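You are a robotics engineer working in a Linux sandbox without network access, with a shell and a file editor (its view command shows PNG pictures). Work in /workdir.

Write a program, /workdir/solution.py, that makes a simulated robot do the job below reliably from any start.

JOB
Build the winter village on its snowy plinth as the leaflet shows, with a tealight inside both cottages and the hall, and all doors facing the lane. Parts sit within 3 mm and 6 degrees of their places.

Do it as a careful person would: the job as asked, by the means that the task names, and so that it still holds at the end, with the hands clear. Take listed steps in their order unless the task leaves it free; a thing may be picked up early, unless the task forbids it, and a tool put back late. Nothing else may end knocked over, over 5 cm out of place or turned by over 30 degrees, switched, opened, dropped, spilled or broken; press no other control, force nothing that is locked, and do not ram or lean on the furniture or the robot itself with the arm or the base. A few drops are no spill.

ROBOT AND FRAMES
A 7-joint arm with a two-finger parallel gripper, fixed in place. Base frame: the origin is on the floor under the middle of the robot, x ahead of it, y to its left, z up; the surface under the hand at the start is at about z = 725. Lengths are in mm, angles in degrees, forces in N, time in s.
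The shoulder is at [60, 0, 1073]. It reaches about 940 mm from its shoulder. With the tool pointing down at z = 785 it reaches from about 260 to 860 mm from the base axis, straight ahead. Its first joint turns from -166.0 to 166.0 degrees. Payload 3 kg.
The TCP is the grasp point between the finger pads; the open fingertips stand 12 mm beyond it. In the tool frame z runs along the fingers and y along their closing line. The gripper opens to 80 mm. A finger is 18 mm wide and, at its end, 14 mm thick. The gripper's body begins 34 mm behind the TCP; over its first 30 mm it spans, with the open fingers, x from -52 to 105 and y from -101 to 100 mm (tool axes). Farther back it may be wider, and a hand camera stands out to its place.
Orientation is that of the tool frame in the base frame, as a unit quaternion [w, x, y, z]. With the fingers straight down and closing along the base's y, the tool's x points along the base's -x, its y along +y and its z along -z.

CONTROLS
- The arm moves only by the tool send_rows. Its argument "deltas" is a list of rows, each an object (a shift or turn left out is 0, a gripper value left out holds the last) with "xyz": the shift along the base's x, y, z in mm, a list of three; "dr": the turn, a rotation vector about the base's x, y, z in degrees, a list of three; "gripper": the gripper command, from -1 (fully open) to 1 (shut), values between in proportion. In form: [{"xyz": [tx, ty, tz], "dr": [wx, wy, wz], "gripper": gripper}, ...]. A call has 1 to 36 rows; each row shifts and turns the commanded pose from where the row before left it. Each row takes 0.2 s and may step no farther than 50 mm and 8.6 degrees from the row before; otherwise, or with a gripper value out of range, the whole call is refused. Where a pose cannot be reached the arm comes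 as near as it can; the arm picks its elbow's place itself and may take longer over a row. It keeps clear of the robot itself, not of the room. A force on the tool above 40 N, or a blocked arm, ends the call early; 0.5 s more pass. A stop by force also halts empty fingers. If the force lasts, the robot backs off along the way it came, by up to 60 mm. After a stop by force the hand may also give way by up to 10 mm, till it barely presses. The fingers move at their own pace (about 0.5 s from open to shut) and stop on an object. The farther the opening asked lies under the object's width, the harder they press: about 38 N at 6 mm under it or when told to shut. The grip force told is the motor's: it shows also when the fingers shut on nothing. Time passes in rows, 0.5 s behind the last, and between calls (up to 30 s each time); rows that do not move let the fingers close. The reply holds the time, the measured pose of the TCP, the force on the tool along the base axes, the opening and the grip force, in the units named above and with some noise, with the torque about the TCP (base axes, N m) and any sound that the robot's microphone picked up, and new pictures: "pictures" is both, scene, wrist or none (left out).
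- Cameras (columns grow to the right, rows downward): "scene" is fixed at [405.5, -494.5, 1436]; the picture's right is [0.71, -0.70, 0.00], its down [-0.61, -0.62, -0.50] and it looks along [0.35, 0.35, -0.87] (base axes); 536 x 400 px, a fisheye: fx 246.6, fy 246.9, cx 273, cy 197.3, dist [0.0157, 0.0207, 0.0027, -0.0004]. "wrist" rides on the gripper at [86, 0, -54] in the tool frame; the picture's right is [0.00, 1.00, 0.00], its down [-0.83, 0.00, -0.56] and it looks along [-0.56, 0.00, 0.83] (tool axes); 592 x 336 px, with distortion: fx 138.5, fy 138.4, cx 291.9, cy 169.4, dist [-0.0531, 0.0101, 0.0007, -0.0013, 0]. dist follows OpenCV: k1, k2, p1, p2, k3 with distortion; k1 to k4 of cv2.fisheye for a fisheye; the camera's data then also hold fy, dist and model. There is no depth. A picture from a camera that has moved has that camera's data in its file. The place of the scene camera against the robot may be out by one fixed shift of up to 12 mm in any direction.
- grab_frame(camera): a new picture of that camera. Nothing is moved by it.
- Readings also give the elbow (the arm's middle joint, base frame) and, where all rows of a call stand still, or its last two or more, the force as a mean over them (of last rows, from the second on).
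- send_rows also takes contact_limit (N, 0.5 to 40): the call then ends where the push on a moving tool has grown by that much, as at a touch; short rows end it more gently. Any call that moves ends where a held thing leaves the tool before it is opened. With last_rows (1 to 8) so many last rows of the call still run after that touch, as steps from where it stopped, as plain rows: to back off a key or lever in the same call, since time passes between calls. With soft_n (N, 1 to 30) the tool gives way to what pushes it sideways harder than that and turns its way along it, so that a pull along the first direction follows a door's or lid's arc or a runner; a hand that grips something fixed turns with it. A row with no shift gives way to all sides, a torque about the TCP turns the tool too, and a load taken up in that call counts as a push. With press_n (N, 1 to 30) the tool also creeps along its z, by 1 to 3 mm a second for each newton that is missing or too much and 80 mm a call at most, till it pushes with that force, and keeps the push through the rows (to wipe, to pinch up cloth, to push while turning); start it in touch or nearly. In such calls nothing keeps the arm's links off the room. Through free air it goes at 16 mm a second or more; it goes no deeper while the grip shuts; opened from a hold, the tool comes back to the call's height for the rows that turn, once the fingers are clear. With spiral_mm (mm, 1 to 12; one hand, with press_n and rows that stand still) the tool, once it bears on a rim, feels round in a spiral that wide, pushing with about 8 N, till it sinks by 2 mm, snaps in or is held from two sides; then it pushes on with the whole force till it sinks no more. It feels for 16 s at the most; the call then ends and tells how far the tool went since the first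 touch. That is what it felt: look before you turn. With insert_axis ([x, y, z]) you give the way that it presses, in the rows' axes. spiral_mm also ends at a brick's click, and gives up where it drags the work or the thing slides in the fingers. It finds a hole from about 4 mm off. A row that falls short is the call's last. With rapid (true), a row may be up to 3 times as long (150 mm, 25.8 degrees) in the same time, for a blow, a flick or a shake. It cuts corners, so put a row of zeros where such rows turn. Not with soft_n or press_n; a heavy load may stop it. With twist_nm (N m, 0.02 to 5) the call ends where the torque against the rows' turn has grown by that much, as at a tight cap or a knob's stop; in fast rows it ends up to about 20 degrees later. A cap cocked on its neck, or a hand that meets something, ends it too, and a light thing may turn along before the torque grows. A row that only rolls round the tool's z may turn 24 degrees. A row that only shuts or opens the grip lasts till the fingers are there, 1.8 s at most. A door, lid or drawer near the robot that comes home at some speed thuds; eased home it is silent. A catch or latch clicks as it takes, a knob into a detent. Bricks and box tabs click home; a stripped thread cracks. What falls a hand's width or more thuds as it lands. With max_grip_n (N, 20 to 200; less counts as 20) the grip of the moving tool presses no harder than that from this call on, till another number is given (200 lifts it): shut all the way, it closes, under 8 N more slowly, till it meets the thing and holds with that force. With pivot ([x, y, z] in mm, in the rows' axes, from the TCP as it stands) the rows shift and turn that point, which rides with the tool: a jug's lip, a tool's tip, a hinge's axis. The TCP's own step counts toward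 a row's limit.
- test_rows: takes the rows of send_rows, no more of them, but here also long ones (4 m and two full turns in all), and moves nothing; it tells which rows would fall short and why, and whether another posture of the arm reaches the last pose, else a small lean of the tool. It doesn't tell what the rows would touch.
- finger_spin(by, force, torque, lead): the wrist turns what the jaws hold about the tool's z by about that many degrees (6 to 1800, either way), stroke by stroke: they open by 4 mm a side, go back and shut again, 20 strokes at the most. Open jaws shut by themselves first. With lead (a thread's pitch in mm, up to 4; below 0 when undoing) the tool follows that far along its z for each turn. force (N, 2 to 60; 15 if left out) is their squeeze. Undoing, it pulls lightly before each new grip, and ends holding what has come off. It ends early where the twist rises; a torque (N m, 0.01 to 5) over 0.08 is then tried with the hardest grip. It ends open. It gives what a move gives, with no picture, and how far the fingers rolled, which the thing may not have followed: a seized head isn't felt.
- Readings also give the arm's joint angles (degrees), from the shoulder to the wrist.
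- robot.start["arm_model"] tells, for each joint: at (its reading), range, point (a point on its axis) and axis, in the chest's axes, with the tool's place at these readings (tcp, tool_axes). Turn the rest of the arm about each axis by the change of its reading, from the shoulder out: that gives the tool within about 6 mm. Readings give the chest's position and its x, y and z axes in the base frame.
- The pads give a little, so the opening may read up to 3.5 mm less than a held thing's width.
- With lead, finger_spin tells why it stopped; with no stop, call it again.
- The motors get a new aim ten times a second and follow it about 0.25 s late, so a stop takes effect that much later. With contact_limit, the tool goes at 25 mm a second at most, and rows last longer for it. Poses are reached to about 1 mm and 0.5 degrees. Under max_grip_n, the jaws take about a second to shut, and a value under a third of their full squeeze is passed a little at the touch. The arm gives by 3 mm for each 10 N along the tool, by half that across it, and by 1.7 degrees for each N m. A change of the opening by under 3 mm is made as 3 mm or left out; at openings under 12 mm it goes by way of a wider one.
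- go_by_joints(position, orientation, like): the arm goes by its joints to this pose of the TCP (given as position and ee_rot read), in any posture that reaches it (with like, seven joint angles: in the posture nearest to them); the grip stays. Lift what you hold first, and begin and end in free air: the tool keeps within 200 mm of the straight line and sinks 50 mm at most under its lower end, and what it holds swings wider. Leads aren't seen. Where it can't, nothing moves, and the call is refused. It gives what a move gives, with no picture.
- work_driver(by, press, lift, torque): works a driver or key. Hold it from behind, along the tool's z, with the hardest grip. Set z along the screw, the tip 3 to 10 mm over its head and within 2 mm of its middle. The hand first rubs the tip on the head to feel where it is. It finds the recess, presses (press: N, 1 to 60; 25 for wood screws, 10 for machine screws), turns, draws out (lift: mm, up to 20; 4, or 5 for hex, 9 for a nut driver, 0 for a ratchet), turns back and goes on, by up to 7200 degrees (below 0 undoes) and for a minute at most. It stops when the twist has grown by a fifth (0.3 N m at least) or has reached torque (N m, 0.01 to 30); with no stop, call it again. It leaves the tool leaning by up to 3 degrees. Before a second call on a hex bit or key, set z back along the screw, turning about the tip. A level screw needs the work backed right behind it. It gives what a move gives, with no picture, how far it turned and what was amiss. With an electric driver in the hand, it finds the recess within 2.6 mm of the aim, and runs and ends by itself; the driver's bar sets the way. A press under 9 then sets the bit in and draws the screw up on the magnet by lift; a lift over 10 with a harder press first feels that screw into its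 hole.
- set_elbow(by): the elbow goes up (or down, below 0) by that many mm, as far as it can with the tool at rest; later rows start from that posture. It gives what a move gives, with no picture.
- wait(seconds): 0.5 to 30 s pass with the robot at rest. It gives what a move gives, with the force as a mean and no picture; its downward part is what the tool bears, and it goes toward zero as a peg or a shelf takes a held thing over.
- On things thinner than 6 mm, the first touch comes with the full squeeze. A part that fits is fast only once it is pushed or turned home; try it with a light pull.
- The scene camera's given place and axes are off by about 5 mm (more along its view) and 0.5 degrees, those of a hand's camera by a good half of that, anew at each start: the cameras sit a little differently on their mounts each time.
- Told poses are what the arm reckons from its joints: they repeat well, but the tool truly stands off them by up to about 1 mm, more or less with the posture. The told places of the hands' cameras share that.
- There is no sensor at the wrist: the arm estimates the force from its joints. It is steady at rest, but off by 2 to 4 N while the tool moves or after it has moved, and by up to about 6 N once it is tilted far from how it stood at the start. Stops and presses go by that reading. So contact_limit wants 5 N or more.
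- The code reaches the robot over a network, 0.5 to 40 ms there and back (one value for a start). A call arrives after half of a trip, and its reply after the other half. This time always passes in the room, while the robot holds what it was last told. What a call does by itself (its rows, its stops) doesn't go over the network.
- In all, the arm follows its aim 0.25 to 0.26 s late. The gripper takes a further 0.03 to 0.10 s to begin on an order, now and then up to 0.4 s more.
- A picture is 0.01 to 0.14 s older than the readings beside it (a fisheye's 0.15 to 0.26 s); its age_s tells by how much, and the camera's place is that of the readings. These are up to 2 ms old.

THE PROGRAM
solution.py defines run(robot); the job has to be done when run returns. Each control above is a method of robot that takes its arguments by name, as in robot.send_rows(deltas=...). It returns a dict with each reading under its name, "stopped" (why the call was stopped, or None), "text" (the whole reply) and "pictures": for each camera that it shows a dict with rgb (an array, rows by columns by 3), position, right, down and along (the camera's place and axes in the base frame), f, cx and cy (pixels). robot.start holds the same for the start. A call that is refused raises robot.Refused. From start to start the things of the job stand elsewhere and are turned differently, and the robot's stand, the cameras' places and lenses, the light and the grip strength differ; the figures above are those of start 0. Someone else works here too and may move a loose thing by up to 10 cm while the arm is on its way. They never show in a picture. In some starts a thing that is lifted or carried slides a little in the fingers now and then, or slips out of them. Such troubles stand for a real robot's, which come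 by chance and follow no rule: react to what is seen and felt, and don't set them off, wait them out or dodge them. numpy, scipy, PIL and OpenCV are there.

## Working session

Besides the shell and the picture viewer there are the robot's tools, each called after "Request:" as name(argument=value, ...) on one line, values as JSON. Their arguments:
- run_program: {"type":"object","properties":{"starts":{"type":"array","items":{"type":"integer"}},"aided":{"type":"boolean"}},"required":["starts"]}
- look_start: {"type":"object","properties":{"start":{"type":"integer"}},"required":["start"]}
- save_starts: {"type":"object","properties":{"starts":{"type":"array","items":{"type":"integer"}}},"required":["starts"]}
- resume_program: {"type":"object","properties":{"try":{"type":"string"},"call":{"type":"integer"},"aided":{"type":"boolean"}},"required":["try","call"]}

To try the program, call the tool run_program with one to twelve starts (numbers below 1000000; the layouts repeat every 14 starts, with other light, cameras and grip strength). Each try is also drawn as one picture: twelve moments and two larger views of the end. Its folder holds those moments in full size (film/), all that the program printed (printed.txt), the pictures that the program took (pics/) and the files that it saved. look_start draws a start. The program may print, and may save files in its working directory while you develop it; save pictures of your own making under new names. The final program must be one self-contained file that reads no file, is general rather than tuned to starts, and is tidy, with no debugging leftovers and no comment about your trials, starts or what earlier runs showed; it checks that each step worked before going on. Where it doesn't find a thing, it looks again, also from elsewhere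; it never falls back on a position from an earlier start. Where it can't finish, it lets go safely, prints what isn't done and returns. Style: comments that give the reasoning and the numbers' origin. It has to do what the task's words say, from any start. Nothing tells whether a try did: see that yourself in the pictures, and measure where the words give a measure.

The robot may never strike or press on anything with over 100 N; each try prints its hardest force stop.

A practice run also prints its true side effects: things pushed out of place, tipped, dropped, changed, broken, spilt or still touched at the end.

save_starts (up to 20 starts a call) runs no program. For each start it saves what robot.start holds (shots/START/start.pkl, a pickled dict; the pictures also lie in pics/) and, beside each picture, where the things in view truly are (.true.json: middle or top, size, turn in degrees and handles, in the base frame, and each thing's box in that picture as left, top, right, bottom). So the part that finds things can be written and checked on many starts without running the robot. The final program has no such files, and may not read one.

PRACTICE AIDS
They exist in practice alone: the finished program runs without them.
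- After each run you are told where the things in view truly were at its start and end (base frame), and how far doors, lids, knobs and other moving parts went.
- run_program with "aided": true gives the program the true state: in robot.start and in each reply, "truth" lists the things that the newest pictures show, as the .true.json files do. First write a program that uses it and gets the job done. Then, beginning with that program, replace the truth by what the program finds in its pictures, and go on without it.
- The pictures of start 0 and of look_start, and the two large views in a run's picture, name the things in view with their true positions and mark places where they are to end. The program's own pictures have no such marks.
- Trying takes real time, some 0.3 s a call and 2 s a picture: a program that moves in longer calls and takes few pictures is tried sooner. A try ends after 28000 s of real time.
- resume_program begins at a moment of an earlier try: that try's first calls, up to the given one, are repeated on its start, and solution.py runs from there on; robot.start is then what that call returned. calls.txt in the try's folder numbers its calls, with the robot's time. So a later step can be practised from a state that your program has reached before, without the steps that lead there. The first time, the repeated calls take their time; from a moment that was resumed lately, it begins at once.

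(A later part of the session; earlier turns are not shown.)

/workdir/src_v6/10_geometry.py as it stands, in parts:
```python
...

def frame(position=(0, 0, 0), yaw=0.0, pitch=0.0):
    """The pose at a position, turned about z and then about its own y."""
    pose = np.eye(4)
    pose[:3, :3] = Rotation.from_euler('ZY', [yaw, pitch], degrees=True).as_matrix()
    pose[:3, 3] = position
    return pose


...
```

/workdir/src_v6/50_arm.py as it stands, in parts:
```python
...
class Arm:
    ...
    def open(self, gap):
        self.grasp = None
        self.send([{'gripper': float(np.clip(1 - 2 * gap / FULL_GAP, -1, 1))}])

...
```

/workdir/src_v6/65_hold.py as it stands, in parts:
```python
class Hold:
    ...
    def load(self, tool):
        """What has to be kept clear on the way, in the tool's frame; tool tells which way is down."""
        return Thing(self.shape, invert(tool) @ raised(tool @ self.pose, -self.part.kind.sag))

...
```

```bash
cd /workdir && cat src/80_job.py src/65_hold.py
```

```text
# ------------------------------------------------------------------------------------- the job

GOES = 14               # at each step; standing a fallen part up may take three of them
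ELBOW_ROOM = 160.0      # things farther off than this are not in the hand's way
SEATED = 2.0            # a part that stops higher than this over its seat stands on the rim


class Builder:
    """Takes the leaflet's steps one by one, and puts right what goes wrong."""

    def __init__(self, robot):
        self.arm = Arm(robot)
        self.scene = Scene(self.arm)
        self.failed = []        # poses of the tool in which a grip came to nothing
        self.buried = None      # a part for whose sake others are being taken away

    def withdraw(self, part, gap):
        """Opens the fingers and takes the hand off a part, up to where it is clear of all loose ones."""
        self.arm.open(gap)
        out = entry_to(self.arm.aim, part)
        self.arm.send(self.arm.rows_along([out, out, self.scene.hover(out, part)], pace=30))

    def aim_at(self, part, plan, **margins):
        """The tool's pose for a grip, lifted a little if the part has turned out to lie lower than planned."""
        for lift in range(4):
            tool = raised(part.pose @ plan.grip, lift)
            if self.scene.planner.room(tool, self.arm.gap, self.scene.others(part), **margins):
                return tool
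        raise Setback('the hand has less room than it seemed')

    def pick(self, part, plan):
        arm, scene = self.arm, self.scene
        if not scene.travel(scene.hover(entry_to(part.pose @ plan.grip, part), part)):
            self.failed.append(part.pose @ plan.grip)
            raise Setback('there is no way to it')
        arm.open(opening(plan.width))
        above = scene.look()
        scene.review([above])
        if scene.lost:
            raise Setback('parts have been moved')
        # One view tells the place of a part that stands on the mat; a fallen one needs those before it too.
        views = [above] if stands(part) else scene.sightings[part][-5:]
        fit(part, views, freedom(part, 3, 3), scene.things)
        tool = self.aim_at(part, plan)
        entry = entry_to(tool, part)
        try:
            # Fast through what the look has shown to be free, then by feel.
            arm.move(scene.hover(entry, part), raised(entry, max(part.top + 27 - entry[2, 3], 0)))
            arm.move(raised(entry, arm.aim[2, 3] - entry[2, 3]), entry, tool, contact_limit=TOUCH)
            beside = arm.look()
            # The tool's true height is off the told one by a millimetre or so.
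            spread = np.maximum(freedom(part, 2, 2), (0, 0, 1, 0, 0, 0))
            edges = fit(Thing(part.kind, part.pose), [beside], spread, scene.others(part), (4, 3, 2, 1.3))
            if edges < 0.25 and in_sight(beside, part, scene.things) > 0.15:
                raise Setback('it is not between the fingers')
            # The two heights together tell the part's distance from its offset.
            fit(part, views + [beside], spread, scene.things)
            # The hand is there already, so half of the usual margin will do.
            arm.move(self.aim_at(part, plan, margins=(0.7, 2)), pace=5)
            arm.shut(plan.width)
        except Setback:
            self.failed.append(tool)
            self.withdraw(part, opening(plan.width))
            scene.lose(part)
            raise
        # The pads have centred the part between them and turned it to lie along them.
        pose = invert(plan.grip)
        pose[[0, 2], 3] = (invert(arm.pose) @ part.pose)[[0, 2], 3]
        part.pose = arm.pose @ pose
        scene.remove(part)
        scene.hold = Hold(part, arm.look(), plan.width)

    def bring(self, pose, height):
        """Carries the held part to so high over a pose, and looks how it sits in the fingers there."""
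        if not self.scene.travel(raised(pose @ invert(self.scene.hold.pose), height + self.scene.hold.part.kind.sag)):
            raise Setback('there is no way to carry it')
        view = self.arm.look()
        self.scene.hold.follow(view)
        return view

    def set_down(self, pose):
        """Puts the held part on the mat."""
        scene, hold = self.scene, self.scene.hold
        self.bring(pose, scene.level - Thing(hold.shape, pose).bottom + HEADROOM + 5)
        self.arm.lower(raised(pose @ invert(hold.pose), -8))
        scene.hold, hold.part.pose = None, pose
        self.withdraw(hold.part, opening(hold.width))
        scene.add(hold.part)
        # What was let go of at a slant has yet to be seen at rest.
        if stands(hold.part) and hold.is_known:
            scene.review([scene.look()])
        else:
            scene.lose(hold.part)

    def set_aside(self, part, choices, suits=lambda pose: True):
        """Takes a part by one of the grips in choices to a free spot, in a pose that suits; tells whether it could."""
        scene = self.scene
        plan = scene.planner.plan_aside(part, choices, scene.things, self.failed, suits,
                                        [thing for thing in scene.village_before(part.kind) if thing is not part])
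        if plan:
            self.pick(part, plan)
            self.set_down(plan.turn)
        return bool(plan)

    def push(self, part):
        """Pushes a part into the open, where it may come to lie better; tells whether it could."""
        arm, scene = self.arm, self.scene
        poses = scene.planner.plan_push(part, scene.things)
        if not poses or not scene.travel(scene.hover(poses[0], part)):
            return False
        arm.open(0)
        scene.lose(part)
        if arm.send(arm.rows_along(poses[:1]), contact_limit=TOUCH):
            arm.lower(poses[1])
        back = nudge(arm.aim, 3 * unit(poses[0][:3, 3] - poses[1][:3, 3]))
        arm.move(back, back, scene.hover(back, part), pace=20)
        return True

    def insert(self, step, turn):
        """Lowers the held part into its seat; tells whether it went home."""
        arm, scene, hold = self.arm, self.scene, self.scene.hold

        def aim(view):
            correction = scene.register([view], [hold.part])
            return correction @ scene.seat(step) @ turn @ invert(hold.pose)

        goal = scene.seat(step) @ turn
        # Walls have to come down over their tealight's flame.
        clear = max([step.kind.depth] + [thing.top - goal[2, 3] for thing in scene.built.values() if not step.on
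                                         and thing.kind is TEALIGHT and thing.distance_to(goal[:3, 3]) < 5])
        tool = aim(self.bring(goal, clear + HEADROOM))
        arm.move(raised(tool, clear + 8), pace=10)
        arm.move(raised(tool, step.kind.depth + 3), contact_limit=TOUCH)
        view = arm.look()
        hold.follow(view)
        tool = aim(view)
        arm.move(raised(tool, step.kind.depth + 3), pace=3)
        arm.lower(raised(tool, -4))
        if arm.pose[2, 3] - tool[2, 3] > step.kind.depth + SEATED:
            raise Setback('something is in the way of its seat')
        # A part that only grazes the rim slips in under a push. Feeling round may drag the plinth, so it comes last.
        for feeling in ({}, {'spiral_mm': 3}):
            if arm.pose[2, 3] - tool[2, 3] > SEATED:
                arm.send([{}] * 8, press_n=10, insert_axis=[0, 0, -1], **feeling)
        return arm.pose[2, 3] - tool[2, 3] <= SEATED

    def place(self, step, turn):
        scene, hold = self.scene, self.scene.hold
        if not (self.insert(step, turn) or self.insert(step, turn)):
            raise Setback('it does not go into its seat')
        part, scene.hold = hold.part, None
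        part.pose = scene.seat(step) @ turn
        scene.built[step.name] = part
        self.withdraw(part, release(hold.width))
        view = scene.look()
        correction = scene.register([view])
        scene.review([view])
        if part in scene.lost:
            raise Setback('it did not stay in its seat')
        # Where it has come to stand within its play matters for what goes on top.
        seen = Thing(part.kind, correction @ part.pose)
        fit(seen, [view], upright(part.kind, 1, 1), scene.others(part))
        part.pose = invert(correction) @ seen.pose

    def shift(self, part, suits=lambda pose: True):
        """Stands a part up or puts it elsewhere, or else takes one thing out of the hand's way to it.

        That may be a built part: the fingers are too short to reach down beside a house.
        """
        scene = self.scene
        righting, shifting = righting_grips(part, scene.table), shifting_grips(part, scene.table)
        if self.set_aside(part, righting) or self.set_aside(part, shifting, suits):
            self.buried = None
            return True
        grip, blockers = scene.planner.least_blocked(part, righting + shifting, scene.things)
        for blocker in blockers:
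            top, self.buried = scene.stack(blocker)[0], part
            if self.set_aside(top, shifting_grips(top, scene.table),
                              lambda pose: part.distance_to(pose[:3, 3]) > ELBOW_ROOM
                              and not scene.planner.obstructs(Thing(top.kind, pose), part, grip)):
                return True
        self.buried = None
        # A push may topple what stands, so it is risked only where no grip is to be had by any other means.
        return not (grip and stands(part)) and self.push(part)

    def make_way(self, step, part):
        """Where no grip serves for a step: moves the part, or else a loose one that is near it or its seat."""
        scene, seat = self.scene, self.scene.seat(step)

        def suits(pose):
            moved = Thing(part.kind, pose)
            if tilt_of(pose) > FALLEN:
                return scene.planner.plan_aside(moved, righting_grips(moved, scene.table), scene.others(part))
            return scene.planner.plan(moved, seat, scene.others(part))

        def distance(pose):
            return min(part.distance_to(pose[:3, 3]), np.linalg.norm(pose[:2, 3] - seat[:2, 3]))

        near = sorted((other for other in scene.loose if other is not part and distance(other.pose) < ELBOW_ROOM),
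                      key=lambda other: distance(other.pose))
        if not (self.shift(part, suits) or any(self.shift(other, lambda pose: distance(pose) > ELBOW_ROOM)
                                               for other in near)):
            scene.lose(part)
            raise Setback('the hand has no room or reach to take it')

    def go_at(self, step):
        """Takes a step, or else does one thing that it waits for."""
        scene, seat = self.scene, self.scene.seat(step)
        # A part that lies on the plinth or has fallen is used before it gets in the way.
        parts = [part for part in scene.loose if part.kind is step.kind]
        parts = sorted((part for part in parts if not stands(part) or part.bottom > scene.level + 5),
                       key=lambda part: part.distance_to(seat[:3, 3]))[:1] or parts
        in_seat = [other for other in scene.loose if other not in parts and other.gap_to(Thing(step.kind, seat), 3) < 3]
        if in_seat:
            if not self.shift(in_seat[0]):
                scene.lose(in_seat[0])
                raise Setback(f'the {in_seat[0].kind.name} lies in its seat')
        elif not parts:
            if not scene.search_table(Thing(step.kind, seat)):
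                raise Setback('it is not to be seen')
        elif step.kind.front and not FALLEN < tilt_of(parts[0].pose) < 180 - FALLEN and not scene.find_door(parts[0]):
            self.make_way(step, parts[0])
        elif sits_in(parts[0], seat):
            scene.remove(parts[0])
            scene.built[step.name] = parts[0]
        elif plans := [(plan, part) for part in parts if tilt_of(part.pose) <= FALLEN
                       and (plan := scene.planner.plan(part, seat, scene.things, self.failed))]:
            plan, part = max(plans, key=lambda entry: entry[0].merit)
            self.pick(part, plan)
            self.place(step, plan.turn)
        else:
            self.make_way(step, parts[0])

    def free_hand(self):
        """After a setback: puts down what is still held, so that it can be taken afresh."""
        arm, scene, hold = self.arm, self.scene, self.scene.hold
        if hold and arm.grasp:
            hold.doubt()
            part = Thing(hold.part.kind, arm.aim @ hold.pose)
            rest = frame() if tilt_of(part.pose) < FALLEN else on_the_mat(part.kind, part.pose)
            grip = Grip(0, hold.width, [invert(hold.pose)], rest)
            for pose in itertools.islice(scene.planner.rests(part.kind, grip, arm.aim, scene.things), 3):
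                with contextlib.suppress(Setback):
                    if arm.grasp:
                        self.set_down(pose)
        if scene.hold:
            hold.part.pose, scene.hold = arm.pose @ hold.pose, None
            scene.lose(hold.part)
            if arm.grasp:
                # With no way to a free spot, it is at least not dropped.
                arm.grasp = None
                arm.lower(raised(arm.aim, scene.level - hold.part.bottom))
            self.withdraw(hold.part, opening(hold.width))

    def inspect(self):
        """Looks the village over from both ends; tells whether all that was built is still in its place."""
        scene = self.scene
        self.arm.open(FULL_GAP)
        ends = carry(scene.plinth.pose, [(-130, -20, 0), (130, -20, 0)])
        views = [view for end in ends for view in scene.look_round(end, (-110, 0, 110))]
        scene.register(views)
        scene.review(views)
        scene.check_seats(views)
        return not scene.lost

    def build(self):
        """Returns what is not done, each with the reason."""
        scene, goes, reasons = self.scene, collections.Counter(), {}
        for turn in SWEEP_TURNS:
            try:
                scene.survey(turn)
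                break
            except Setback as setback:
                reasons = {step.name: str(setback) for step in STEPS}
        else:
            return reasons
        while goes[None] < GOES:
            task = None
            try:
                self.free_hand()
                scene.search()
                due = [step for step in scene.open_steps() if goes[step.name] < GOES]
                if self.buried in scene.loose and goes[self.buried] < GOES:
                    task = self.buried
                    self.shift(task)
                elif due and (shut_in := [part for part in scene.shut_in_by(due[0]) if goes[part] < 3]):
                    task = shut_in[0]
                    self.shift(task)
                elif due:
                    task = due[0].name
                    self.go_at(due[0])
                elif self.inspect():
                    break
            except Setback as setback:
                reasons[task] = str(setback)
            scene.planner.whim = 0.06 * goes[task] * (task not in scene.built)
            goes[task] += 1
        with contextlib.suppress(Setback):
            self.free_hand()
            scene.rise()
        return {step.name: reasons.get(step.name, reasons.get(None, 'what it stands on is missing'))
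                for step in STEPS if step.name not in scene.built}


def sits_in(part, seat):
    """Whether a part is in its seat as closely as pictures can tell."""
    step, period = step_between(seat, part.pose), 360 if part.kind.front else part.kind.period
    return np.linalg.norm(step[:3]) < 2.5 and tilt_of(part.pose) < 4 and (
        not period or abs((step[5] + period / 2) % period - period / 2) < 4)


def run(robot):
    undone = Builder(robot).build()
    for name, reason in undone.items():
        print(f'Not done: {name} ({reason}).')


class Hold:
    """A part in the hand. The lines on it, as they looked when the fingers had shut, tell if it slides."""

    def __init__(self, part, view, width):
        self.part, self.width = part, width
        self.shape = part.shape     # all that the part may cover
        # The pads have centred the part; measuring it all the same cancels the camera's own error.
        fit(part, [view], [0.01, 0.7, 0.01, 0.01, 0.01, 0.01], reaches=(2, 1.3), axes=view.tool[:3, :3])
        self.pose = self.first = invert(view.tool) @ part.pose
        # White on snow, a tealight shows fewer.
        self.least_edges = 0.3 if part.kind is TEALIGHT else 0.45
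        eye = carry(invert(part.pose), view.pose[:3, 3])
        skin = np.vstack([solid.skin(0.8) for solid in part.shape.solids])
        # A little outside the surface, the spots take in the outline as well.
        spots = (skin[:, :3] + 0.8 * skin[:, 3:])[(unit(eye - skin[:, :3]) * skin[:, 3:]).sum(axis=1) > -0.1]
        spots = spots[~part.shape.hides(spots, eye, 0) & view.shows(carry(part.pose, spots))]
        pixels = view.project(carry(part.pose, spots))
        lines = sample(view.crests(0), pixels)
        chosen = np.unique((pixels * 1.5).round(), axis=0, return_index=True)[1]
        chosen = chosen[lines[chosen, 0] + lines[chosen, 2] > 0.6]
        chosen = chosen[::len(chosen) // 400 + 1]
        self.spots, self.lines = spots[chosen], lines[chosen] * (1, 2, 1)

    @property
    def is_known(self):
        return self.shape is self.part.shape

    def load(self, tool):
        """What has to be kept clear on the way, in the tool's frame; tool tells which way is down."""
        return Thing(self.shape, invert(tool) @ raised(tool @ self.pose, -self.part.kind.sag))

    def doubt(self):
        """From now on allows for the part's having swung between the pads, and slid down to their tips."""
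        corners = carry(self.pose, self.part.shape.cloud(10))
        lowest = corners + (0, 0, 12 - corners[:, 2].min())
        swept = [carry(frame(pitch=pitch), corners) for pitch in range(-90, 91, 30)]
        self.shape = Shape([(None, carry(invert(self.pose), np.vstack([lowest, *swept])))], spacing=10)

    def follow(self, view):
        """Notes how the part has slid and pitched between the pads."""
        if len(self.spots) < 20 or not self.is_known:
            return
        down, ahead, pitch = np.array(list(itertools.product(
            np.arange(-1, 18.1, 0.5), np.arange(-2, 2.1, 1), np.arange(-18, 18.1, 1.5)))).T
        closing = view.tool[:3, 1]
        steps = np.c_[np.outer(down, (0, 0, -1)) + np.outer(ahead, np.cross(closing, (0, 0, 1))),
                      np.outer(pitch, closing)]
        poses = np.r_[[view.tool @ self.pose], nudge(view.tool, steps) @ self.first]
        lines = sample(view.crests(0), view.project(carry_all(poses, self.spots)))
        fits = (lines * self.lines).sum(axis=2).mean(axis=1)
        # The background differs from the first picture's, so a slide has to fit clearly better.
        doubts = 0.02 + 0.004 * np.abs(down) + 0.02 * np.abs(ahead) + 0.1 * ramp(np.abs(pitch), 0, 4.5)
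        best = np.argmax(fits - np.r_[0, doubts])
        # Lines that have stayed in place mostly fit by over 0.3. Else, about half of the edges have to be found.
        trial = Thing(self.part.kind, poses[best])
        if (best or fits[best] < 0.3) and fit(trial, [view], [1] * 6, reaches=(4, 3, 2, 1.3)) < self.least_edges:
            raise Setback('it has turned in the fingers')
        self.part.pose, self.pose = poses[best], invert(view.tool) @ poses[best]
```

```bash
cd /workdir && cat > lights.py <<'EOF'
# usage: lights.py RUN start:x,y,yaw ...   crops of each house in the last picture that shows a flame in it
import sys,glob,json,cv2,numpy as np
run=sys.argv[1]; rows=[]
for a in sys.argv[2:]:
    st,p=a.split(':'); x,y,yaw=map(float,p.split(','))
    c,s=np.cos(np.radians(yaw)),np.sin(np.radians(yaw)); tiles=[]
    files=sorted(glob.glob(f'runs/{run}_start{st}/pics/*_wrist.json'),key=lambda f:int(f.split('/')[-1].split('_')[0]))
    for hx,hy in ((-165,40),(34,50),(168,40)):
        P=np.array([x+c*hx-s*hy,y+s*hx+c*hy,735+27.]); best=None
        for f in files:
            j=json.load(open(f)); R=np.array([j['right'],j['down'],j['along']]); d=P-np.array(j['position'])
            if np.linalg.norm(d)>330 or (R@d)[2]<30: continue
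            if np.hypot(*d[:2])/-d[2]>0.62: continue
            uv=cv2.projectPoints((R@d)[None],np.zeros(3),np.zeros(3),np.array([[j['f'],0,j['cx']],[0,j['fy'],j['cy']],[0,0,1]]),np.array(j['dist']))[0].ravel()
            u,v=uv.round().astype(int)
            im=cv2.imread(f[:-4]+'png')
            if not(5<u<587 and 5<v<331): continue
            h=cv2.cvtColor(im[v-4:v+5,u-4:u+5],cv2.COLOR_BGR2HSV).reshape(-1,3).astype(int)
            amber=((h[:,0]>10)&(h[:,0]<28)&(h[:,1]>110)&(h[:,2]>110)).sum(); white=(h[:,1]<70).sum()
            if amber>=3 and white>=10: best=(f,im,u,v,np.linalg.norm(d))
        if best is None: tiles.append(np.zeros((160,160,3),np.uint8)); continue
        f,im,u,v,dist=best; r=int(138*62/dist)
        im=cv2.copyMakeBorder(im,r,r,r,r,0); t=cv2.resize(im[v:v+2*r,u:u+2*r],(160,160),interpolation=cv2.INTER_CUBIC)
        cv2.putText(t,f"{st}:{f.split('/')[-1].split('_')[0]}",(2,14),0,0.5,(0,255,0),1); tiles.append(t)
    rows.append(np.hstack(tiles))
if len(rows)%2: rows.append(np.zeros_like(rows[0]))
cv2.imwrite('v/lights.png',np.vstack([np.hstack(rows[i:i+2]) for i in range(0,len(rows),2)]))
EOF
python lights.py 035 72:392,-93,97 73:391,-161,87 74:511,-100,-90 75:503,291,-45 76:461,309,-51 77:484,259,-45
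```

```text
(no output)
```

View /workdir/v/lights.png

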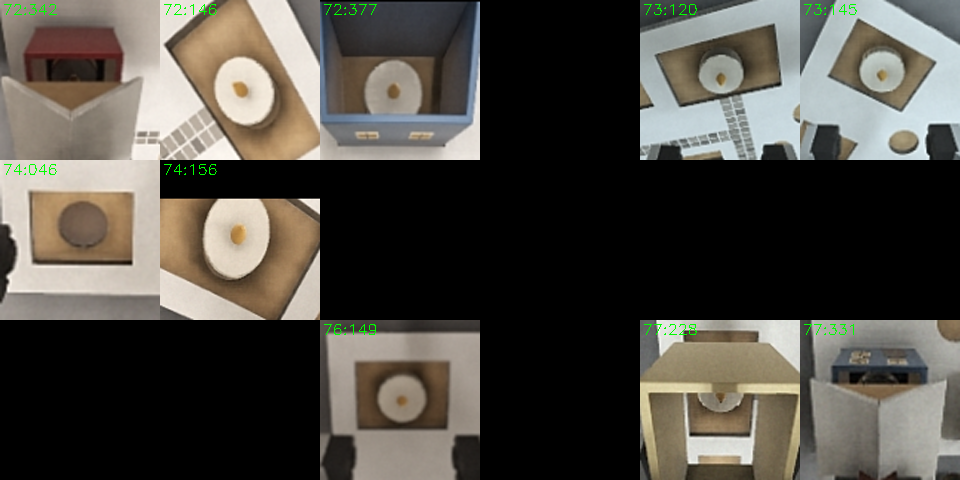

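```bash
cd /workdir && cat > lights.py <<'EOF'
# usage: lights.py RUN start:x,y,yaw ...   for each house: the last picture of each of the hand's visits to its seat
import sys,glob,json,cv2,numpy as np
run=sys.argv[1]; rows=[]; S=104
for a in sys.argv[2:]:
    st,p=a.split(':'); x,y,yaw=map(float,p.split(','))
    c,s=np.cos(np.radians(yaw)),np.sin(np.radians(yaw)); row=[]
    files=sorted(glob.glob(f'runs/{run}_start{st}/pics/*_wrist.json'),key=lambda f:int(f.split('/')[-1].split('_')[0]))
    for hx,hy in ((-165,40),(34,50),(168,40)):
        P=np.array([x+c*hx-s*hy,y+s*hx+c*hy,735+27.]); visits=[]; last=-9
        for i,f in enumerate(files):
            j=json.load(open(f)); r_,d_,a_=map(np.array,(j['right'],j['down'],j['along']))
            tx,tz=-0.83*d_-0.56*a_,-0.56*d_+0.83*a_; tcp=np.array(j['position'])-86*tx+54*tz
            if np.hypot(*(tcp-P)[:2])<56 and tcp[2]<960:
                if i-last>1: visits.append([])
                visits[-1].append((f,j)); last=i
        visits=[v for v in visits if len(v)>=3]; tiles=[]
        for v in visits[-3:]:
            f,j=v[-1]; R=np.array([j['right'],j['down'],j['along']]); d=P-np.array(j['position'])
            uv=cv2.projectPoints((R@d)[None],np.zeros(3),np.zeros(3),np.array([[j['f'],0,j['cx']],[0,j['fy'],j['cy']],[0,0,1]]),np.array(j['dist']))[0].ravel()
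            u,w=uv.round().astype(int); im=cv2.imread(f[:-4]+'png'); r=int(138*60/np.linalg.norm(d))
            im=cv2.copyMakeBorder(im,r,r,r,r,0); t=cv2.resize(im[max(w,0):w+2*r,max(u,0):u+2*r],(S,S),interpolation=cv2.INTER_CUBIC)
            t=(255*(t/255.)**0.7).astype(np.uint8)
            cv2.putText(t,f"{st}:{f.split('/')[-1].split('_')[0]}",(2,11),0,0.4,(0,255,0),1); tiles.append(t)
        row+=[np.zeros((S,S,3),np.uint8)]*(3-len(tiles))+tiles
    rows.append(np.hstack(row))
cv2.imwrite('v/lights.png',np.vstack(rows))
EOF
python lights.py 035 72:392,-93,97 73:391,-161,87 74:511,-100,-90 75:503,291,-45 76:461,309,-51 77:484,259,-45
```

```text
(no output)
```

View /workdir/v/lights.png

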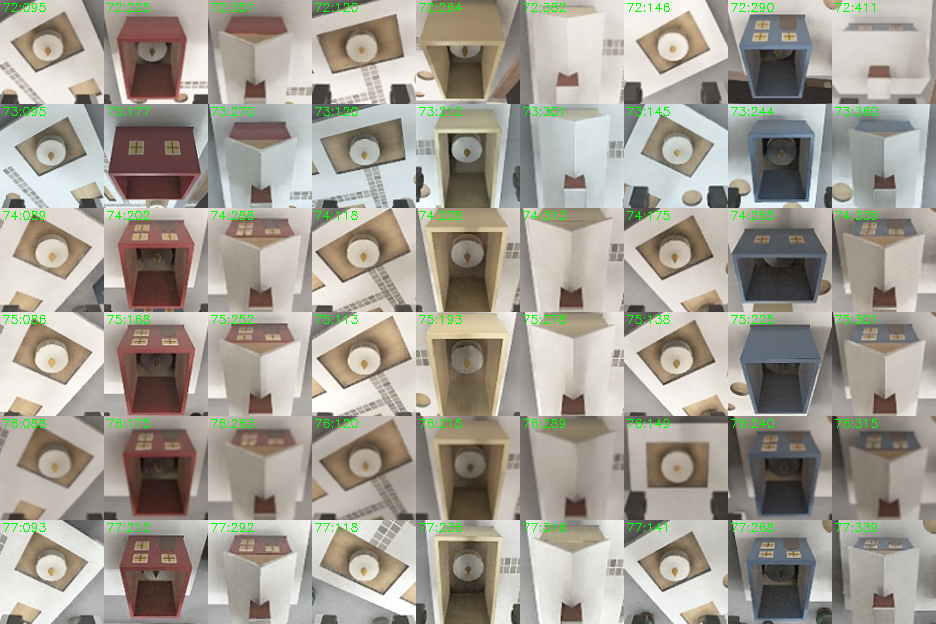

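Request:
run_program(starts=[78,79,80,81,82,83,84,85], aided=false)

```text
start 78: the program ran to its end; ended at 884 s after 541 calls; force stops 0; side effects: none; picture: runs/036_start78/film.png
truly, at the start (base frame, mm): snowy plinth middle [433.0, 250.0, 736.0], turned -40.0 degrees; battery tealight middle [599.0, 387.0, 743.0], turned -121.0 degrees; red cottage middle [822.0, 84.0, 756.0], turned 30.0 degrees; short snowy roof middle [678.0, 64.0, 754.0], turned -87.0 degrees; battery tealight middle [396.0, 584.0, 743.0], turned 179.0 degrees; cream church hall middle [167.0, 460.0, 756.0], turned -34.0 degrees; long snowy roof middle [279.0, 554.0, 755.0], turned -171.0 degrees; battery tealight middle [457.0, 451.0, 743.0], turned -149.0 degrees; blue cottage middle [362.0, 779.0, 756.0], turned 47.0 degrees; short snowy roof middle [692.0, -86.0, 754.0], turned -76.0 degrees; cream church tower middle [220.0, 631.0, 769.0], turned -51.0 degrees; brown belfry middle [47.0, 460.0, 744.0], turned 134.0 degrees; teal spire middle [39.0, 545.0, 756.0], turned 49.0 degrees; green wooden fir middle [754.0, -11.0, 762.0], turned 177.0 degrees; green wooden fir middle [814.0, 338.0, 762.0], turned 21.0 degrees; green wooden fir middle [675.0, 282.0, 762.0], turned -113.0 degrees
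truly, at the end (base frame, mm): snowy plinth middle [433.0, 250.0, 736.0], turned -40.0 degrees; red cottage middle [331.0, 387.0, 771.0], turned -40.0 degrees; short snowy roof middle [588.0, 174.0, 824.0], turned -40.0 degrees; cream church hall middle [491.0, 267.0, 771.0], turned -40.0 degrees; long snowy roof middle [491.0, 267.0, 825.0], turned 140.0 degrees; blue cottage middle [588.0, 174.0, 771.0], turned -40.0 degrees; short snowy roof middle [332.0, 387.0, 824.0], turned -40.0 degrees; cream church tower middle [418.0, 328.0, 784.0], turned -40.0 degrees; brown belfry middle [418.0, 328.0, 840.0], turned -40.0 degrees; teal spire middle [417.0, 328.0, 884.0], turned -40.0 degrees; green wooden fir middle [248.0, 325.0, 777.0], turned 152.0 degrees; green wooden fir middle [535.0, 85.0, 777.0], turned 41.0 degrees; green wooden fir middle [504.0, 166.0, 777.0], turned -153.0 degrees; black lamp post middle [302.0, 278.0, 777.0], turned 85.0 degrees; black lamp post middle [447.0, 151.0, 778.0], turned 122.0 degrees; brown picket fence middle [367.0, 226.0, 759.0], turned 140.0 degrees

start 79: the program ran to its end; ended at 872 s after 542 calls; force stops 0; side effects: none; picture: runs/036_start79/film.png
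truly, at the start (base frame, mm): snowy plinth middle [451.0, -14.0, 736.0], turned -92.0 degrees; battery tealight middle [648.0, 202.0, 743.0], turned 21.0 degrees; red cottage middle [359.0, -523.0, 756.0], turned 44.0 degrees; short snowy roof middle [476.0, -386.0, 754.0], turned 32.0 degrees; battery tealight middle [631.0, 111.0, 743.0], turned -13.0 degrees; cream church hall middle [334.0, 282.0, 756.0], turned -33.0 degrees; long snowy roof middle [673.0, 320.0, 755.0], turned 104.0 degrees; battery tealight middle [708.0, -336.0, 743.0], turned 121.0 degrees; blue cottage middle [471.0, 302.0, 756.0], turned -178.0 degrees; short snowy roof middle [695.0, -480.0, 754.0], turned -168.0 degrees; cream church tower middle [328.0, 414.0, 769.0], turned -91.0 degrees; brown belfry middle [372.0, 506.0, 744.0], turned -94.0 degrees; teal spire middle [458.0, 464.0, 756.0], turned -50.0 degrees; green wooden fir middle [763.0, -264.0, 762.0], turned 92.0 degrees; green wooden fir middle [302.0, -194.0, 762.0], turned -178.0 degrees; green wooden fir middle [366.0, -437.0, 762.0], turned -161.0 degrees
truly, at the end (base frame, mm): snowy plinth middle [451.0, -14.0, 736.0], turned -92.0 degrees; red cottage middle [497.0, 149.0, 771.0], turned -92.0 degrees; short snowy roof middle [498.0, 148.0, 824.0], turned 88.0 degrees; cream church hall middle [500.0, -51.0, 771.0], turned -92.0 degrees; long snowy roof middle [501.0, -51.0, 825.0], turned 88.0 degrees; blue cottage middle [485.0, -184.0, 771.0], turned -92.0 degrees; short snowy roof middle [485.0, -185.0, 824.0], turned -92.0 degrees; cream church tower middle [503.0, 45.0, 784.0], turned -92.0 degrees; brown belfry middle [503.0, 45.0, 840.0], turned 178.0 degrees; teal spire middle [502.0, 46.0, 884.0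], turned -3.0 degrees; green wooden fir middle [382.0, -196.0, 777.0], turned 60.0 degrees; green wooden fir middle [427.0, -122.0, 777.0], turned -106.0 degrees; green wooden fir middle [396.0, 178.0, 777.0], turned -179.0 degrees; black lamp post middle [393.0, 106.0, 777.0], turned 40.0 degrees; black lamp post middle [380.0, -87.0, 777.0], turned 134.0 degrees; brown picket fence middle [390.0, 23.0, 759.0], turned 88.0 degrees

start 80: the program ran to its end; ended at 953 s after 585 calls; force stops 0; side effects: none; picture: runs/036_start80/film.png
truly, at the start (base frame, mm): snowy plinth middle [372.0, 381.0, 736.0], turned -40.0 degrees; battery tealight middle [217.0, 737.0, 743.0], turned -3.0 degrees; red cottage middle [799.0, 72.0, 756.0], turned -43.0 degrees; short snowy roof middle [646.0, 31.0, 754.0], turned 113.0 degrees; battery tealight middle [701.0, 302.0, 743.0], turned -142.0 degrees; cream church hall middle [60.0, 519.0, 756.0], turned -39.0 degrees; long snowy roof middle [149.0, 646.0, 755.0], turned -30.0 degrees; battery tealight middle [389.0, 605.0, 743.0], turned -15.0 degrees; blue cottage middle [-15.0, 607.0, 756.0], turned -79.0 degrees; short snowy roof middle [500.0, 118.0, 754.0], turned -47.0 degrees; cream church tower middle [8.0, 467.0, 769.0], turned -140.0 degrees; brown belfry middle [121.0, 792.0, 744.0], turned 28.0 degrees; teal spire middle [345.0, 813.0, 756.0], turned 129.0 degrees; green wooden fir middle [398.0, 130.0, 762.0], turned -42.0 degrees; green wooden fir middle [770.0, 233.0, 762.0], turned -95.0 degrees; green wooden fir middle [574.0, 82.0, 762.0], turned 135.0 degrees
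truly, at the end (base frame, mm): snowy plinth middle [372.0, 381.0, 736.0], turned -40.0 degrees; red cottage middle [271.0, 518.0, 771.0], turned -40.0 degrees; short snowy roof middle [270.0, 518.0, 824.0], turned -40.0 degrees; cream church hall middle [430.0, 397.0, 771.0], turned -40.0 degrees; long snowy roof middle [430.0, 398.0, 825.0], turned -41.0 degrees; blue cottage middle [526.0, 304.0, 771.0], turned -40.0 degrees; short snowy roof middle [527.0, 305.0, 824.0], turned -40.0 degrees; cream church tower middle [356.0, 459.0, 784.0], turned -40.0 degrees; brown belfry middle [356.0, 459.0, 840.0], turned -41.0 degrees; teal spire middle [357.0, 459.0, 884.0], turned 49.0 degrees; green wooden fir middle [442.0, 297.0, 777.0], turned -67.0 degrees; green wooden fir middle [186.0, 455.0, 777.0], turned -135.0 degrees; green wooden fir middle [473.0, 214.0, 777.0], turned -175.0 degrees; black lamp post middle [386.0, 280.0, 777.0], turned -127.0 degrees; black lamp post middle [241.0, 409.0, 777.0], turned -137.0 degrees; brown picket fence middle [305.0, 355.0, 759.0], turned -40.0 degrees

start 81: the program ran to its end; ended at 910 s after 560 calls; force stops 0; side effects: none; picture: runs/036_start81/film.png
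truly, at the start (base frame, mm): snowy plinth middle [440.0, 286.0, 736.0], turned 132.0 degrees; battery tealight middle [410.0, 716.0, 743.0], turned -133.0 degrees; red cottage middle [671.0, 93.0, 756.0], turned 30.0 degrees; short snowy roof middle [733.0, -46.0, 754.0], turned -10.0 degrees; battery tealight middle [359.0, 603.0, 743.0], turned -39.0 degrees; cream church hall middle [56.0, 485.0, 756.0], turned 46.0 degrees; long snowy roof middle [194.0, 527.0, 755.0], turned -34.0 degrees; battery tealight middle [566.0, 436.0, 743.0], turned 104.0 degrees; blue cottage middle [271.0, 618.0, 756.0], turned -45.0 degrees; short snowy roof middle [617.0, -13.0, 754.0], turned -52.0 degrees; cream church tower middle [221.0, 711.0, 769.0], turned -53.0 degrees; brown belfry middle [130.0, 663.0, 744.0], turned -126.0 degrees; teal spire middle [69.0, 751.0, 756.0], turned -176.0 degrees; green wooden fir middle [641.0, -98.0, 762.0], turned -179.0 degrees; green wooden fir middle [444.0, 62.0, 762.0], turned -93.0 degrees; green wooden fir middle [684.0, 284.0, 762.0], turned 146.0 degrees
truly, at the end (base frame, mm): snowy plinth middle [440.0, 286.0, 736.0], turned 132.0 degrees; red cottage middle [520.0, 136.0, 771.0], turned 132.0 degrees; short snowy roof middle [298.0, 386.0, 824.0], turned -48.0 degrees; cream church hall middle [380.0, 278.0, 771.0], turned 132.0 degrees; long snowy roof middle [381.0, 278.0, 825.0], turned -49.0 degrees; blue cottage middle [298.0, 385.0, 771.0], turned 132.0 degrees; short snowy roof middle [520.0, 137.0, 824.0], turned -48.0 degrees; cream church tower middle [443.0, 207.0, 784.0], turned 132.0 degrees; brown belfry middle [443.0, 206.0, 840.0], turned 132.0 degrees; teal spire middle [444.0, 207.0, 884.0],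 turned 42.0 degrees; green wooden fir middle [613.0, 186.0, 777.0], turned -63.0 degrees; green wooden fir middle [362.0, 465.0, 777.0], turned -126.0 degrees; green wooden fir middle [382.0, 380.0, 777.0], turned 98.0 degrees; black lamp post middle [564.0, 239.0, 777.0], turned 153.0 degrees; black lamp post middle [440.0, 387.0, 777.0], turned 1.0 degrees; brown picket fence middle [509.0, 301.0, 759.0], turned -48.0 degrees

start 82: the program ran to its end; ended at 892 s after 527 calls; force stops 0; side effects: none; picture: runs/036_start82/film.png
truly, at the start (base frame, mm): snowy plinth middle [467.0, 111.0, 736.0], turned -90.0 degrees; battery tealight middle [646.0, 333.0, 743.0], turned -31.0 degrees; red cottage middle [575.0, -377.0, 756.0], turned 141.0 degrees; short snowy roof middle [358.0, -189.0, 754.0], turned 179.0 degrees; battery tealight middle [519.0, -247.0, 743.0], turned -141.0 degrees; cream church hall middle [697.0, 426.0, 756.0], turned 160.0 degrees; long snowy roof middle [396.0, 436.0, 755.0], turned -103.0 degrees; battery tealight middle [605.0, 70.0, 743.0], turned 4.0 degrees; blue cottage middle [516.0, 444.0, 756.0], turned -98.0 degrees; short snowy roof middle [388.0, -425.0, 754.0], turned 21.0 degrees; cream church tower middle [383.0, 568.0, 769.0], turned -75.0 degrees; brown belfry middle [543.0, 580.0, 744.0], turned -41.0 degrees; teal spire middle [289.0, 244.0, 756.0], turned 100.0 degrees; green wooden fir middle [282.0, -103.0, 762.0], turned 178.0 degrees; green wooden fir middle [624.0, -145.0, 762.0], turned 3.0 degrees; green wooden fir middle [367.0, -323.0, 762.0], turned -121.0 degrees
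truly, at the end (base frame, mm): snowy plinth middle [467.0, 111.0, 736.0], turned -90.0 degrees; red cottage middle [508.0, 275.0, 771.0], turned -91.0 degrees; short snowy roof middle [505.0, -58.0, 824.0], turned 90.0 degrees; cream church hall middle [517.0, 77.0, 771.0], turned -90.0 degrees; long snowy roof middle [518.0, 77.0, 825.0], turned -90.0 degrees; blue cottage middle [505.0, -58.0, 771.0], turned -90.0 degrees; short snowy roof middle [508.0, 276.0, 824.0], turned -91.0 degrees; cream church tower middle [518.0, 172.0, 784.0], turned -91.0 degrees; brown belfry middle [519.0, 171.0, 840.0], turned -1.0 degrees; teal spire middle [519.0, 171.0, 884.0], turned 89.0 degrees; green wooden fir middle [404.0, -74.0, 777.0], turned 133.0 degrees; green wooden fir middle [446.0, 3.0, 777.0], turned 63.0 degrees; green wooden fir middle [407.0, 302.0, 777.0], turned -152.0 degrees; black lamp post middle [399.0, 36.0, 777.0], turned -137.0 degrees; black lamp post middle [406.0, 229.0, 777.0], turned 8.0 degrees; brown picket fence middle [405.0, 146.0, 759.0], turned 90.0 degrees

start 83: the program ran to its end; ended at 925 s after 578 calls; force stops 0; side effects: none; picture: runs/036_start83/film.png
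truly, at the start (base frame, mm): snowy plinth middle [467.0, 246.0, 736.0], turned -45.0 degrees; battery tealight middle [300.0, 514.0, 743.0], turned 52.0 degrees; red cottage middle [709.0, -92.0, 756.0], turned 152.0 degrees; short snowy roof middle [655.0, 299.0, 754.0], turned -131.0 degrees; battery tealight middle [421.0, 638.0, 743.0], turned -87.0 degrees; cream church hall middle [192.0, 445.0, 756.0], turned -122.0 degrees; long snowy roof middle [252.0, 727.0, 755.0], turned -7.0 degrees; battery tealight middle [555.0, 404.0, 743.0], turned 41.0 degrees; blue cottage middle [219.0, 271.0, 756.0], turned -154.0 degrees; short snowy roof middle [864.0, 14.0, 754.0], turned 67.0 degrees; cream church tower middle [153.0, 345.0, 769.0], turned 56.0 degrees; brown belfry middle [331.0, 580.0, 744.0], turned 140.0 degrees; teal spire middle [94.0, 518.0, 756.0], turned 169.0 degrees; green wooden fir middle [721.0, 57.0, 762.0], turned 110.0 degrees; green wooden fir middle [495.0, -23.0, 762.0], turned -44.0 degrees; green wooden fir middle [773.0, -144.0, 762.0], turned -103.0 degrees
truly, at the end (base frame, mm): snowy plinth middle [467.0, 246.0, 736.0], turned -45.0 degrees; red cottage middle [379.0, 391.0, 771.0], turned -45.0 degrees; short snowy roof middle [379.0, 391.0, 824.0], turned 135.0 degrees; cream church hall middle [527.0, 258.0, 771.0], turned -45.0 degrees; long snowy roof middle [528.0, 258.0, 825.0], turned -45.0 degrees; blue cottage middle [615.0, 156.0, 771.0], turned -45.0 degrees; short snowy roof middle [616.0, 156.0, 824.0], turned 135.0 degrees; cream church tower middle [458.0, 326.0, 784.0], turned -45.0 degrees; brown belfry middle [459.0, 326.0, 840.0], turned 45.0 degrees; teal spire middle [459.0, 326.0, 884.0], turned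 45.0 degrees; green wooden fir middle [554.0, 72.0, 777.0], turned 170.0 degrees; green wooden fir middle [289.0, 337.0, 777.0], turned -73.0 degrees; green wooden fir middle [530.0, 157.0, 777.0], turned -13.0 degrees; black lamp post middle [340.0, 286.0, 777.0], turned 122.0 degrees; black lamp post middle [473.0, 145.0, 778.0], turned 85.0 degrees; brown picket fence middle [398.0, 227.0, 759.0], turned -45.0 degrees

start 84: the program ran to its end; ended at 927 s after 542 calls; force stops 0; side effects: none; picture: runs/036_start84/film.png
truly, at the start (base frame, mm): snowy plinth middle [424.0, 363.0, 736.0], turned -46.0 degrees; battery tealight middle [512.0, 522.0, 743.0], turned 78.0 degrees; red cottage middle [731.0, 59.0, 756.0], turned -147.0 degrees; short snowy roof middle [865.0, 290.0, 754.0], turned -41.0 degrees; battery tealight middle [438.0, 546.0, 743.0], turned 130.0 degrees; cream church hall middle [171.0, 390.0, 756.0], turned 136.0 degrees; long snowy roof middle [219.0, 645.0, 755.0], turned -60.0 degrees; battery tealight middle [758.0, 297.0, 743.0], turned 134.0 degrees; blue cottage middle [327.0, 680.0, 756.0], turned 59.0 degrees; short snowy roof middle [608.0, 21.0, 754.0], turned 131.0 degrees; cream church tower middle [-12.0, 661.0, 769.0], turned -57.0 degrees; brown belfry middle [181.0, 533.0, 744.0], turned 1.0 degrees; teal spire middle [43.0, 601.0, 756.0], turned -3.0 degrees; green wooden fir middle [641.0, 174.0, 762.0], turned 132.0 degrees; green wooden fir middle [701.0, -56.0, 762.0], turned 30.0 degrees; green wooden fir middle [873.0, 72.0, 762.0], turned -102.0 degrees
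truly, at the end (base frame, mm): snowy plinth middle [424.0, 363.0, 736.0], turned -46.0 degrees; red cottage middle [338.0, 510.0, 771.0], turned -46.0 degrees; short snowy roof middle [569.0, 269.0, 824.0], turned -46.0 degrees; cream church hall middle [483.0, 374.0, 771.0], turned -46.0 degrees; long snowy roof middle [483.0, 374.0, 825.0], turned -46.0 degrees; blue cottage middle [569.0, 269.0, 771.0], turned -46.0 degrees; short snowy roof middle [338.0, 510.0, 824.0], turned 134.0 degrees; cream church tower middle [417.0, 442.0, 784.0], turned -46.0 degrees; brown belfry middle [417.0, 442.0, 840.0], turned 44.0 degrees; teal spire middle [418.0, 442.0, 884.0], turned -46.0 degrees; green wooden fir middle [485.0, 272.0, 777.0], turned 161.0 degrees; green wooden fir middle [246.0, 457.0, 777.0], turned -1.0 degrees; green wooden fir middle [508.0, 186.0, 777.0], turned -42.0 degrees; black lamp post middle [297.0, 404.0, 777.0], turned -14.0 degrees; black lamp post middle [426.0, 262.0, 777.0], turned -68.0 degrees; brown picket fence middle [354.0, 345.0, 759.0], turned -46.0 degrees

start 85: the program ran to its end; ended at 998 s after 620 calls; force stops 0; side effects: none; picture: runs/036_start85/film.png
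truly, at the start (base frame, mm): snowy plinth middle [458.0, 354.0, 736.0], turned -45.0 degrees; battery tealight middle [424.0, 603.0, 743.0], turned 20.0 degrees; red cottage middle [640.0, 95.0, 756.0], turned -89.0 degrees; short snowy roof middle [761.0, 190.0, 754.0], turned 46.0 degrees; battery tealight middle [573.0, 464.0, 743.0], turned -76.0 degrees; cream church hall middle [50.0, 570.0, 756.0], turned 5.0 degrees; long snowy roof middle [185.0, 530.0, 755.0], turned 42.0 degrees; battery tealight middle [620.0, 406.0, 743.0], turned -138.0 degrees; blue cottage middle [288.0, 654.0, 756.0], turned -26.0 degrees; short snowy roof middle [677.0, -58.0, 754.0], turned 179.0 degrees; cream church tower middle [210.0, 787.0, 769.0], turned -53.0 degrees; brown belfry middle [444.0, 676.0, 744.0], turned -115.0 degrees; teal spire middle [414.0, 773.0, 756.0], turned -116.0 degrees; green wooden fir middle [402.0, 176.0, 762.0], turned 179.0 degrees; green wooden fir middle [496.0, 65.0, 762.0], turned 94.0 degrees; green wooden fir middle [585.0, -13.0, 762.0], turned -16.0 degrees
truly, at the end (base frame, mm): snowy plinth middle [458.0, 354.0, 736.0], turned -45.0 degrees; red cottage middle [369.0, 498.0, 771.0], turned -45.0 degrees; short snowy roof middle [605.0, 263.0, 824.0], turned -45.0 degrees; cream church hall middle [518.0, 365.0, 771.0], turned -45.0 degrees; long snowy roof middle [517.0, 365.0, 825.0], turned 135.0 degrees; blue cottage middle [606.0, 264.0, 771.0], turned -45.0 degrees; short snowy roof middle [369.0, 499.0, 824.0], turned 135.0 degrees; cream church tower middle [449.0, 432.0, 784.0], turned -45.0 degrees; brown belfry middle [449.0, 432.0, 840.0], turned -45.0 degrees; teal spire middle [448.0, 432.0, 884.0], turned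 45.0 degrees; green wooden fir middle [520.0, 263.0, 777.0], turned -136.0 degrees; green wooden fir middle [545.0, 179.0, 777.0], turned 139.0 degrees; green wooden fir middle [279.0, 444.0, 777.0], turned -46.0 degrees; black lamp post middle [463.0, 252.0, 777.0], turned -70.0 degrees; black lamp post middle [330.0, 393.0, 777.0], turned 77.0 degrees; brown picket fence middle [389.0, 335.0, 759.0], turned -45.0 degrees
```

```bash
cd /workdir && for d in runs/036_*; do echo $d; cat $d/printed.txt; done
```

```text
runs/036_start78
runs/036_start79
runs/036_start80
runs/036_start81
runs/036_start82
runs/036_start83
runs/036_start84
runs/036_start85
```

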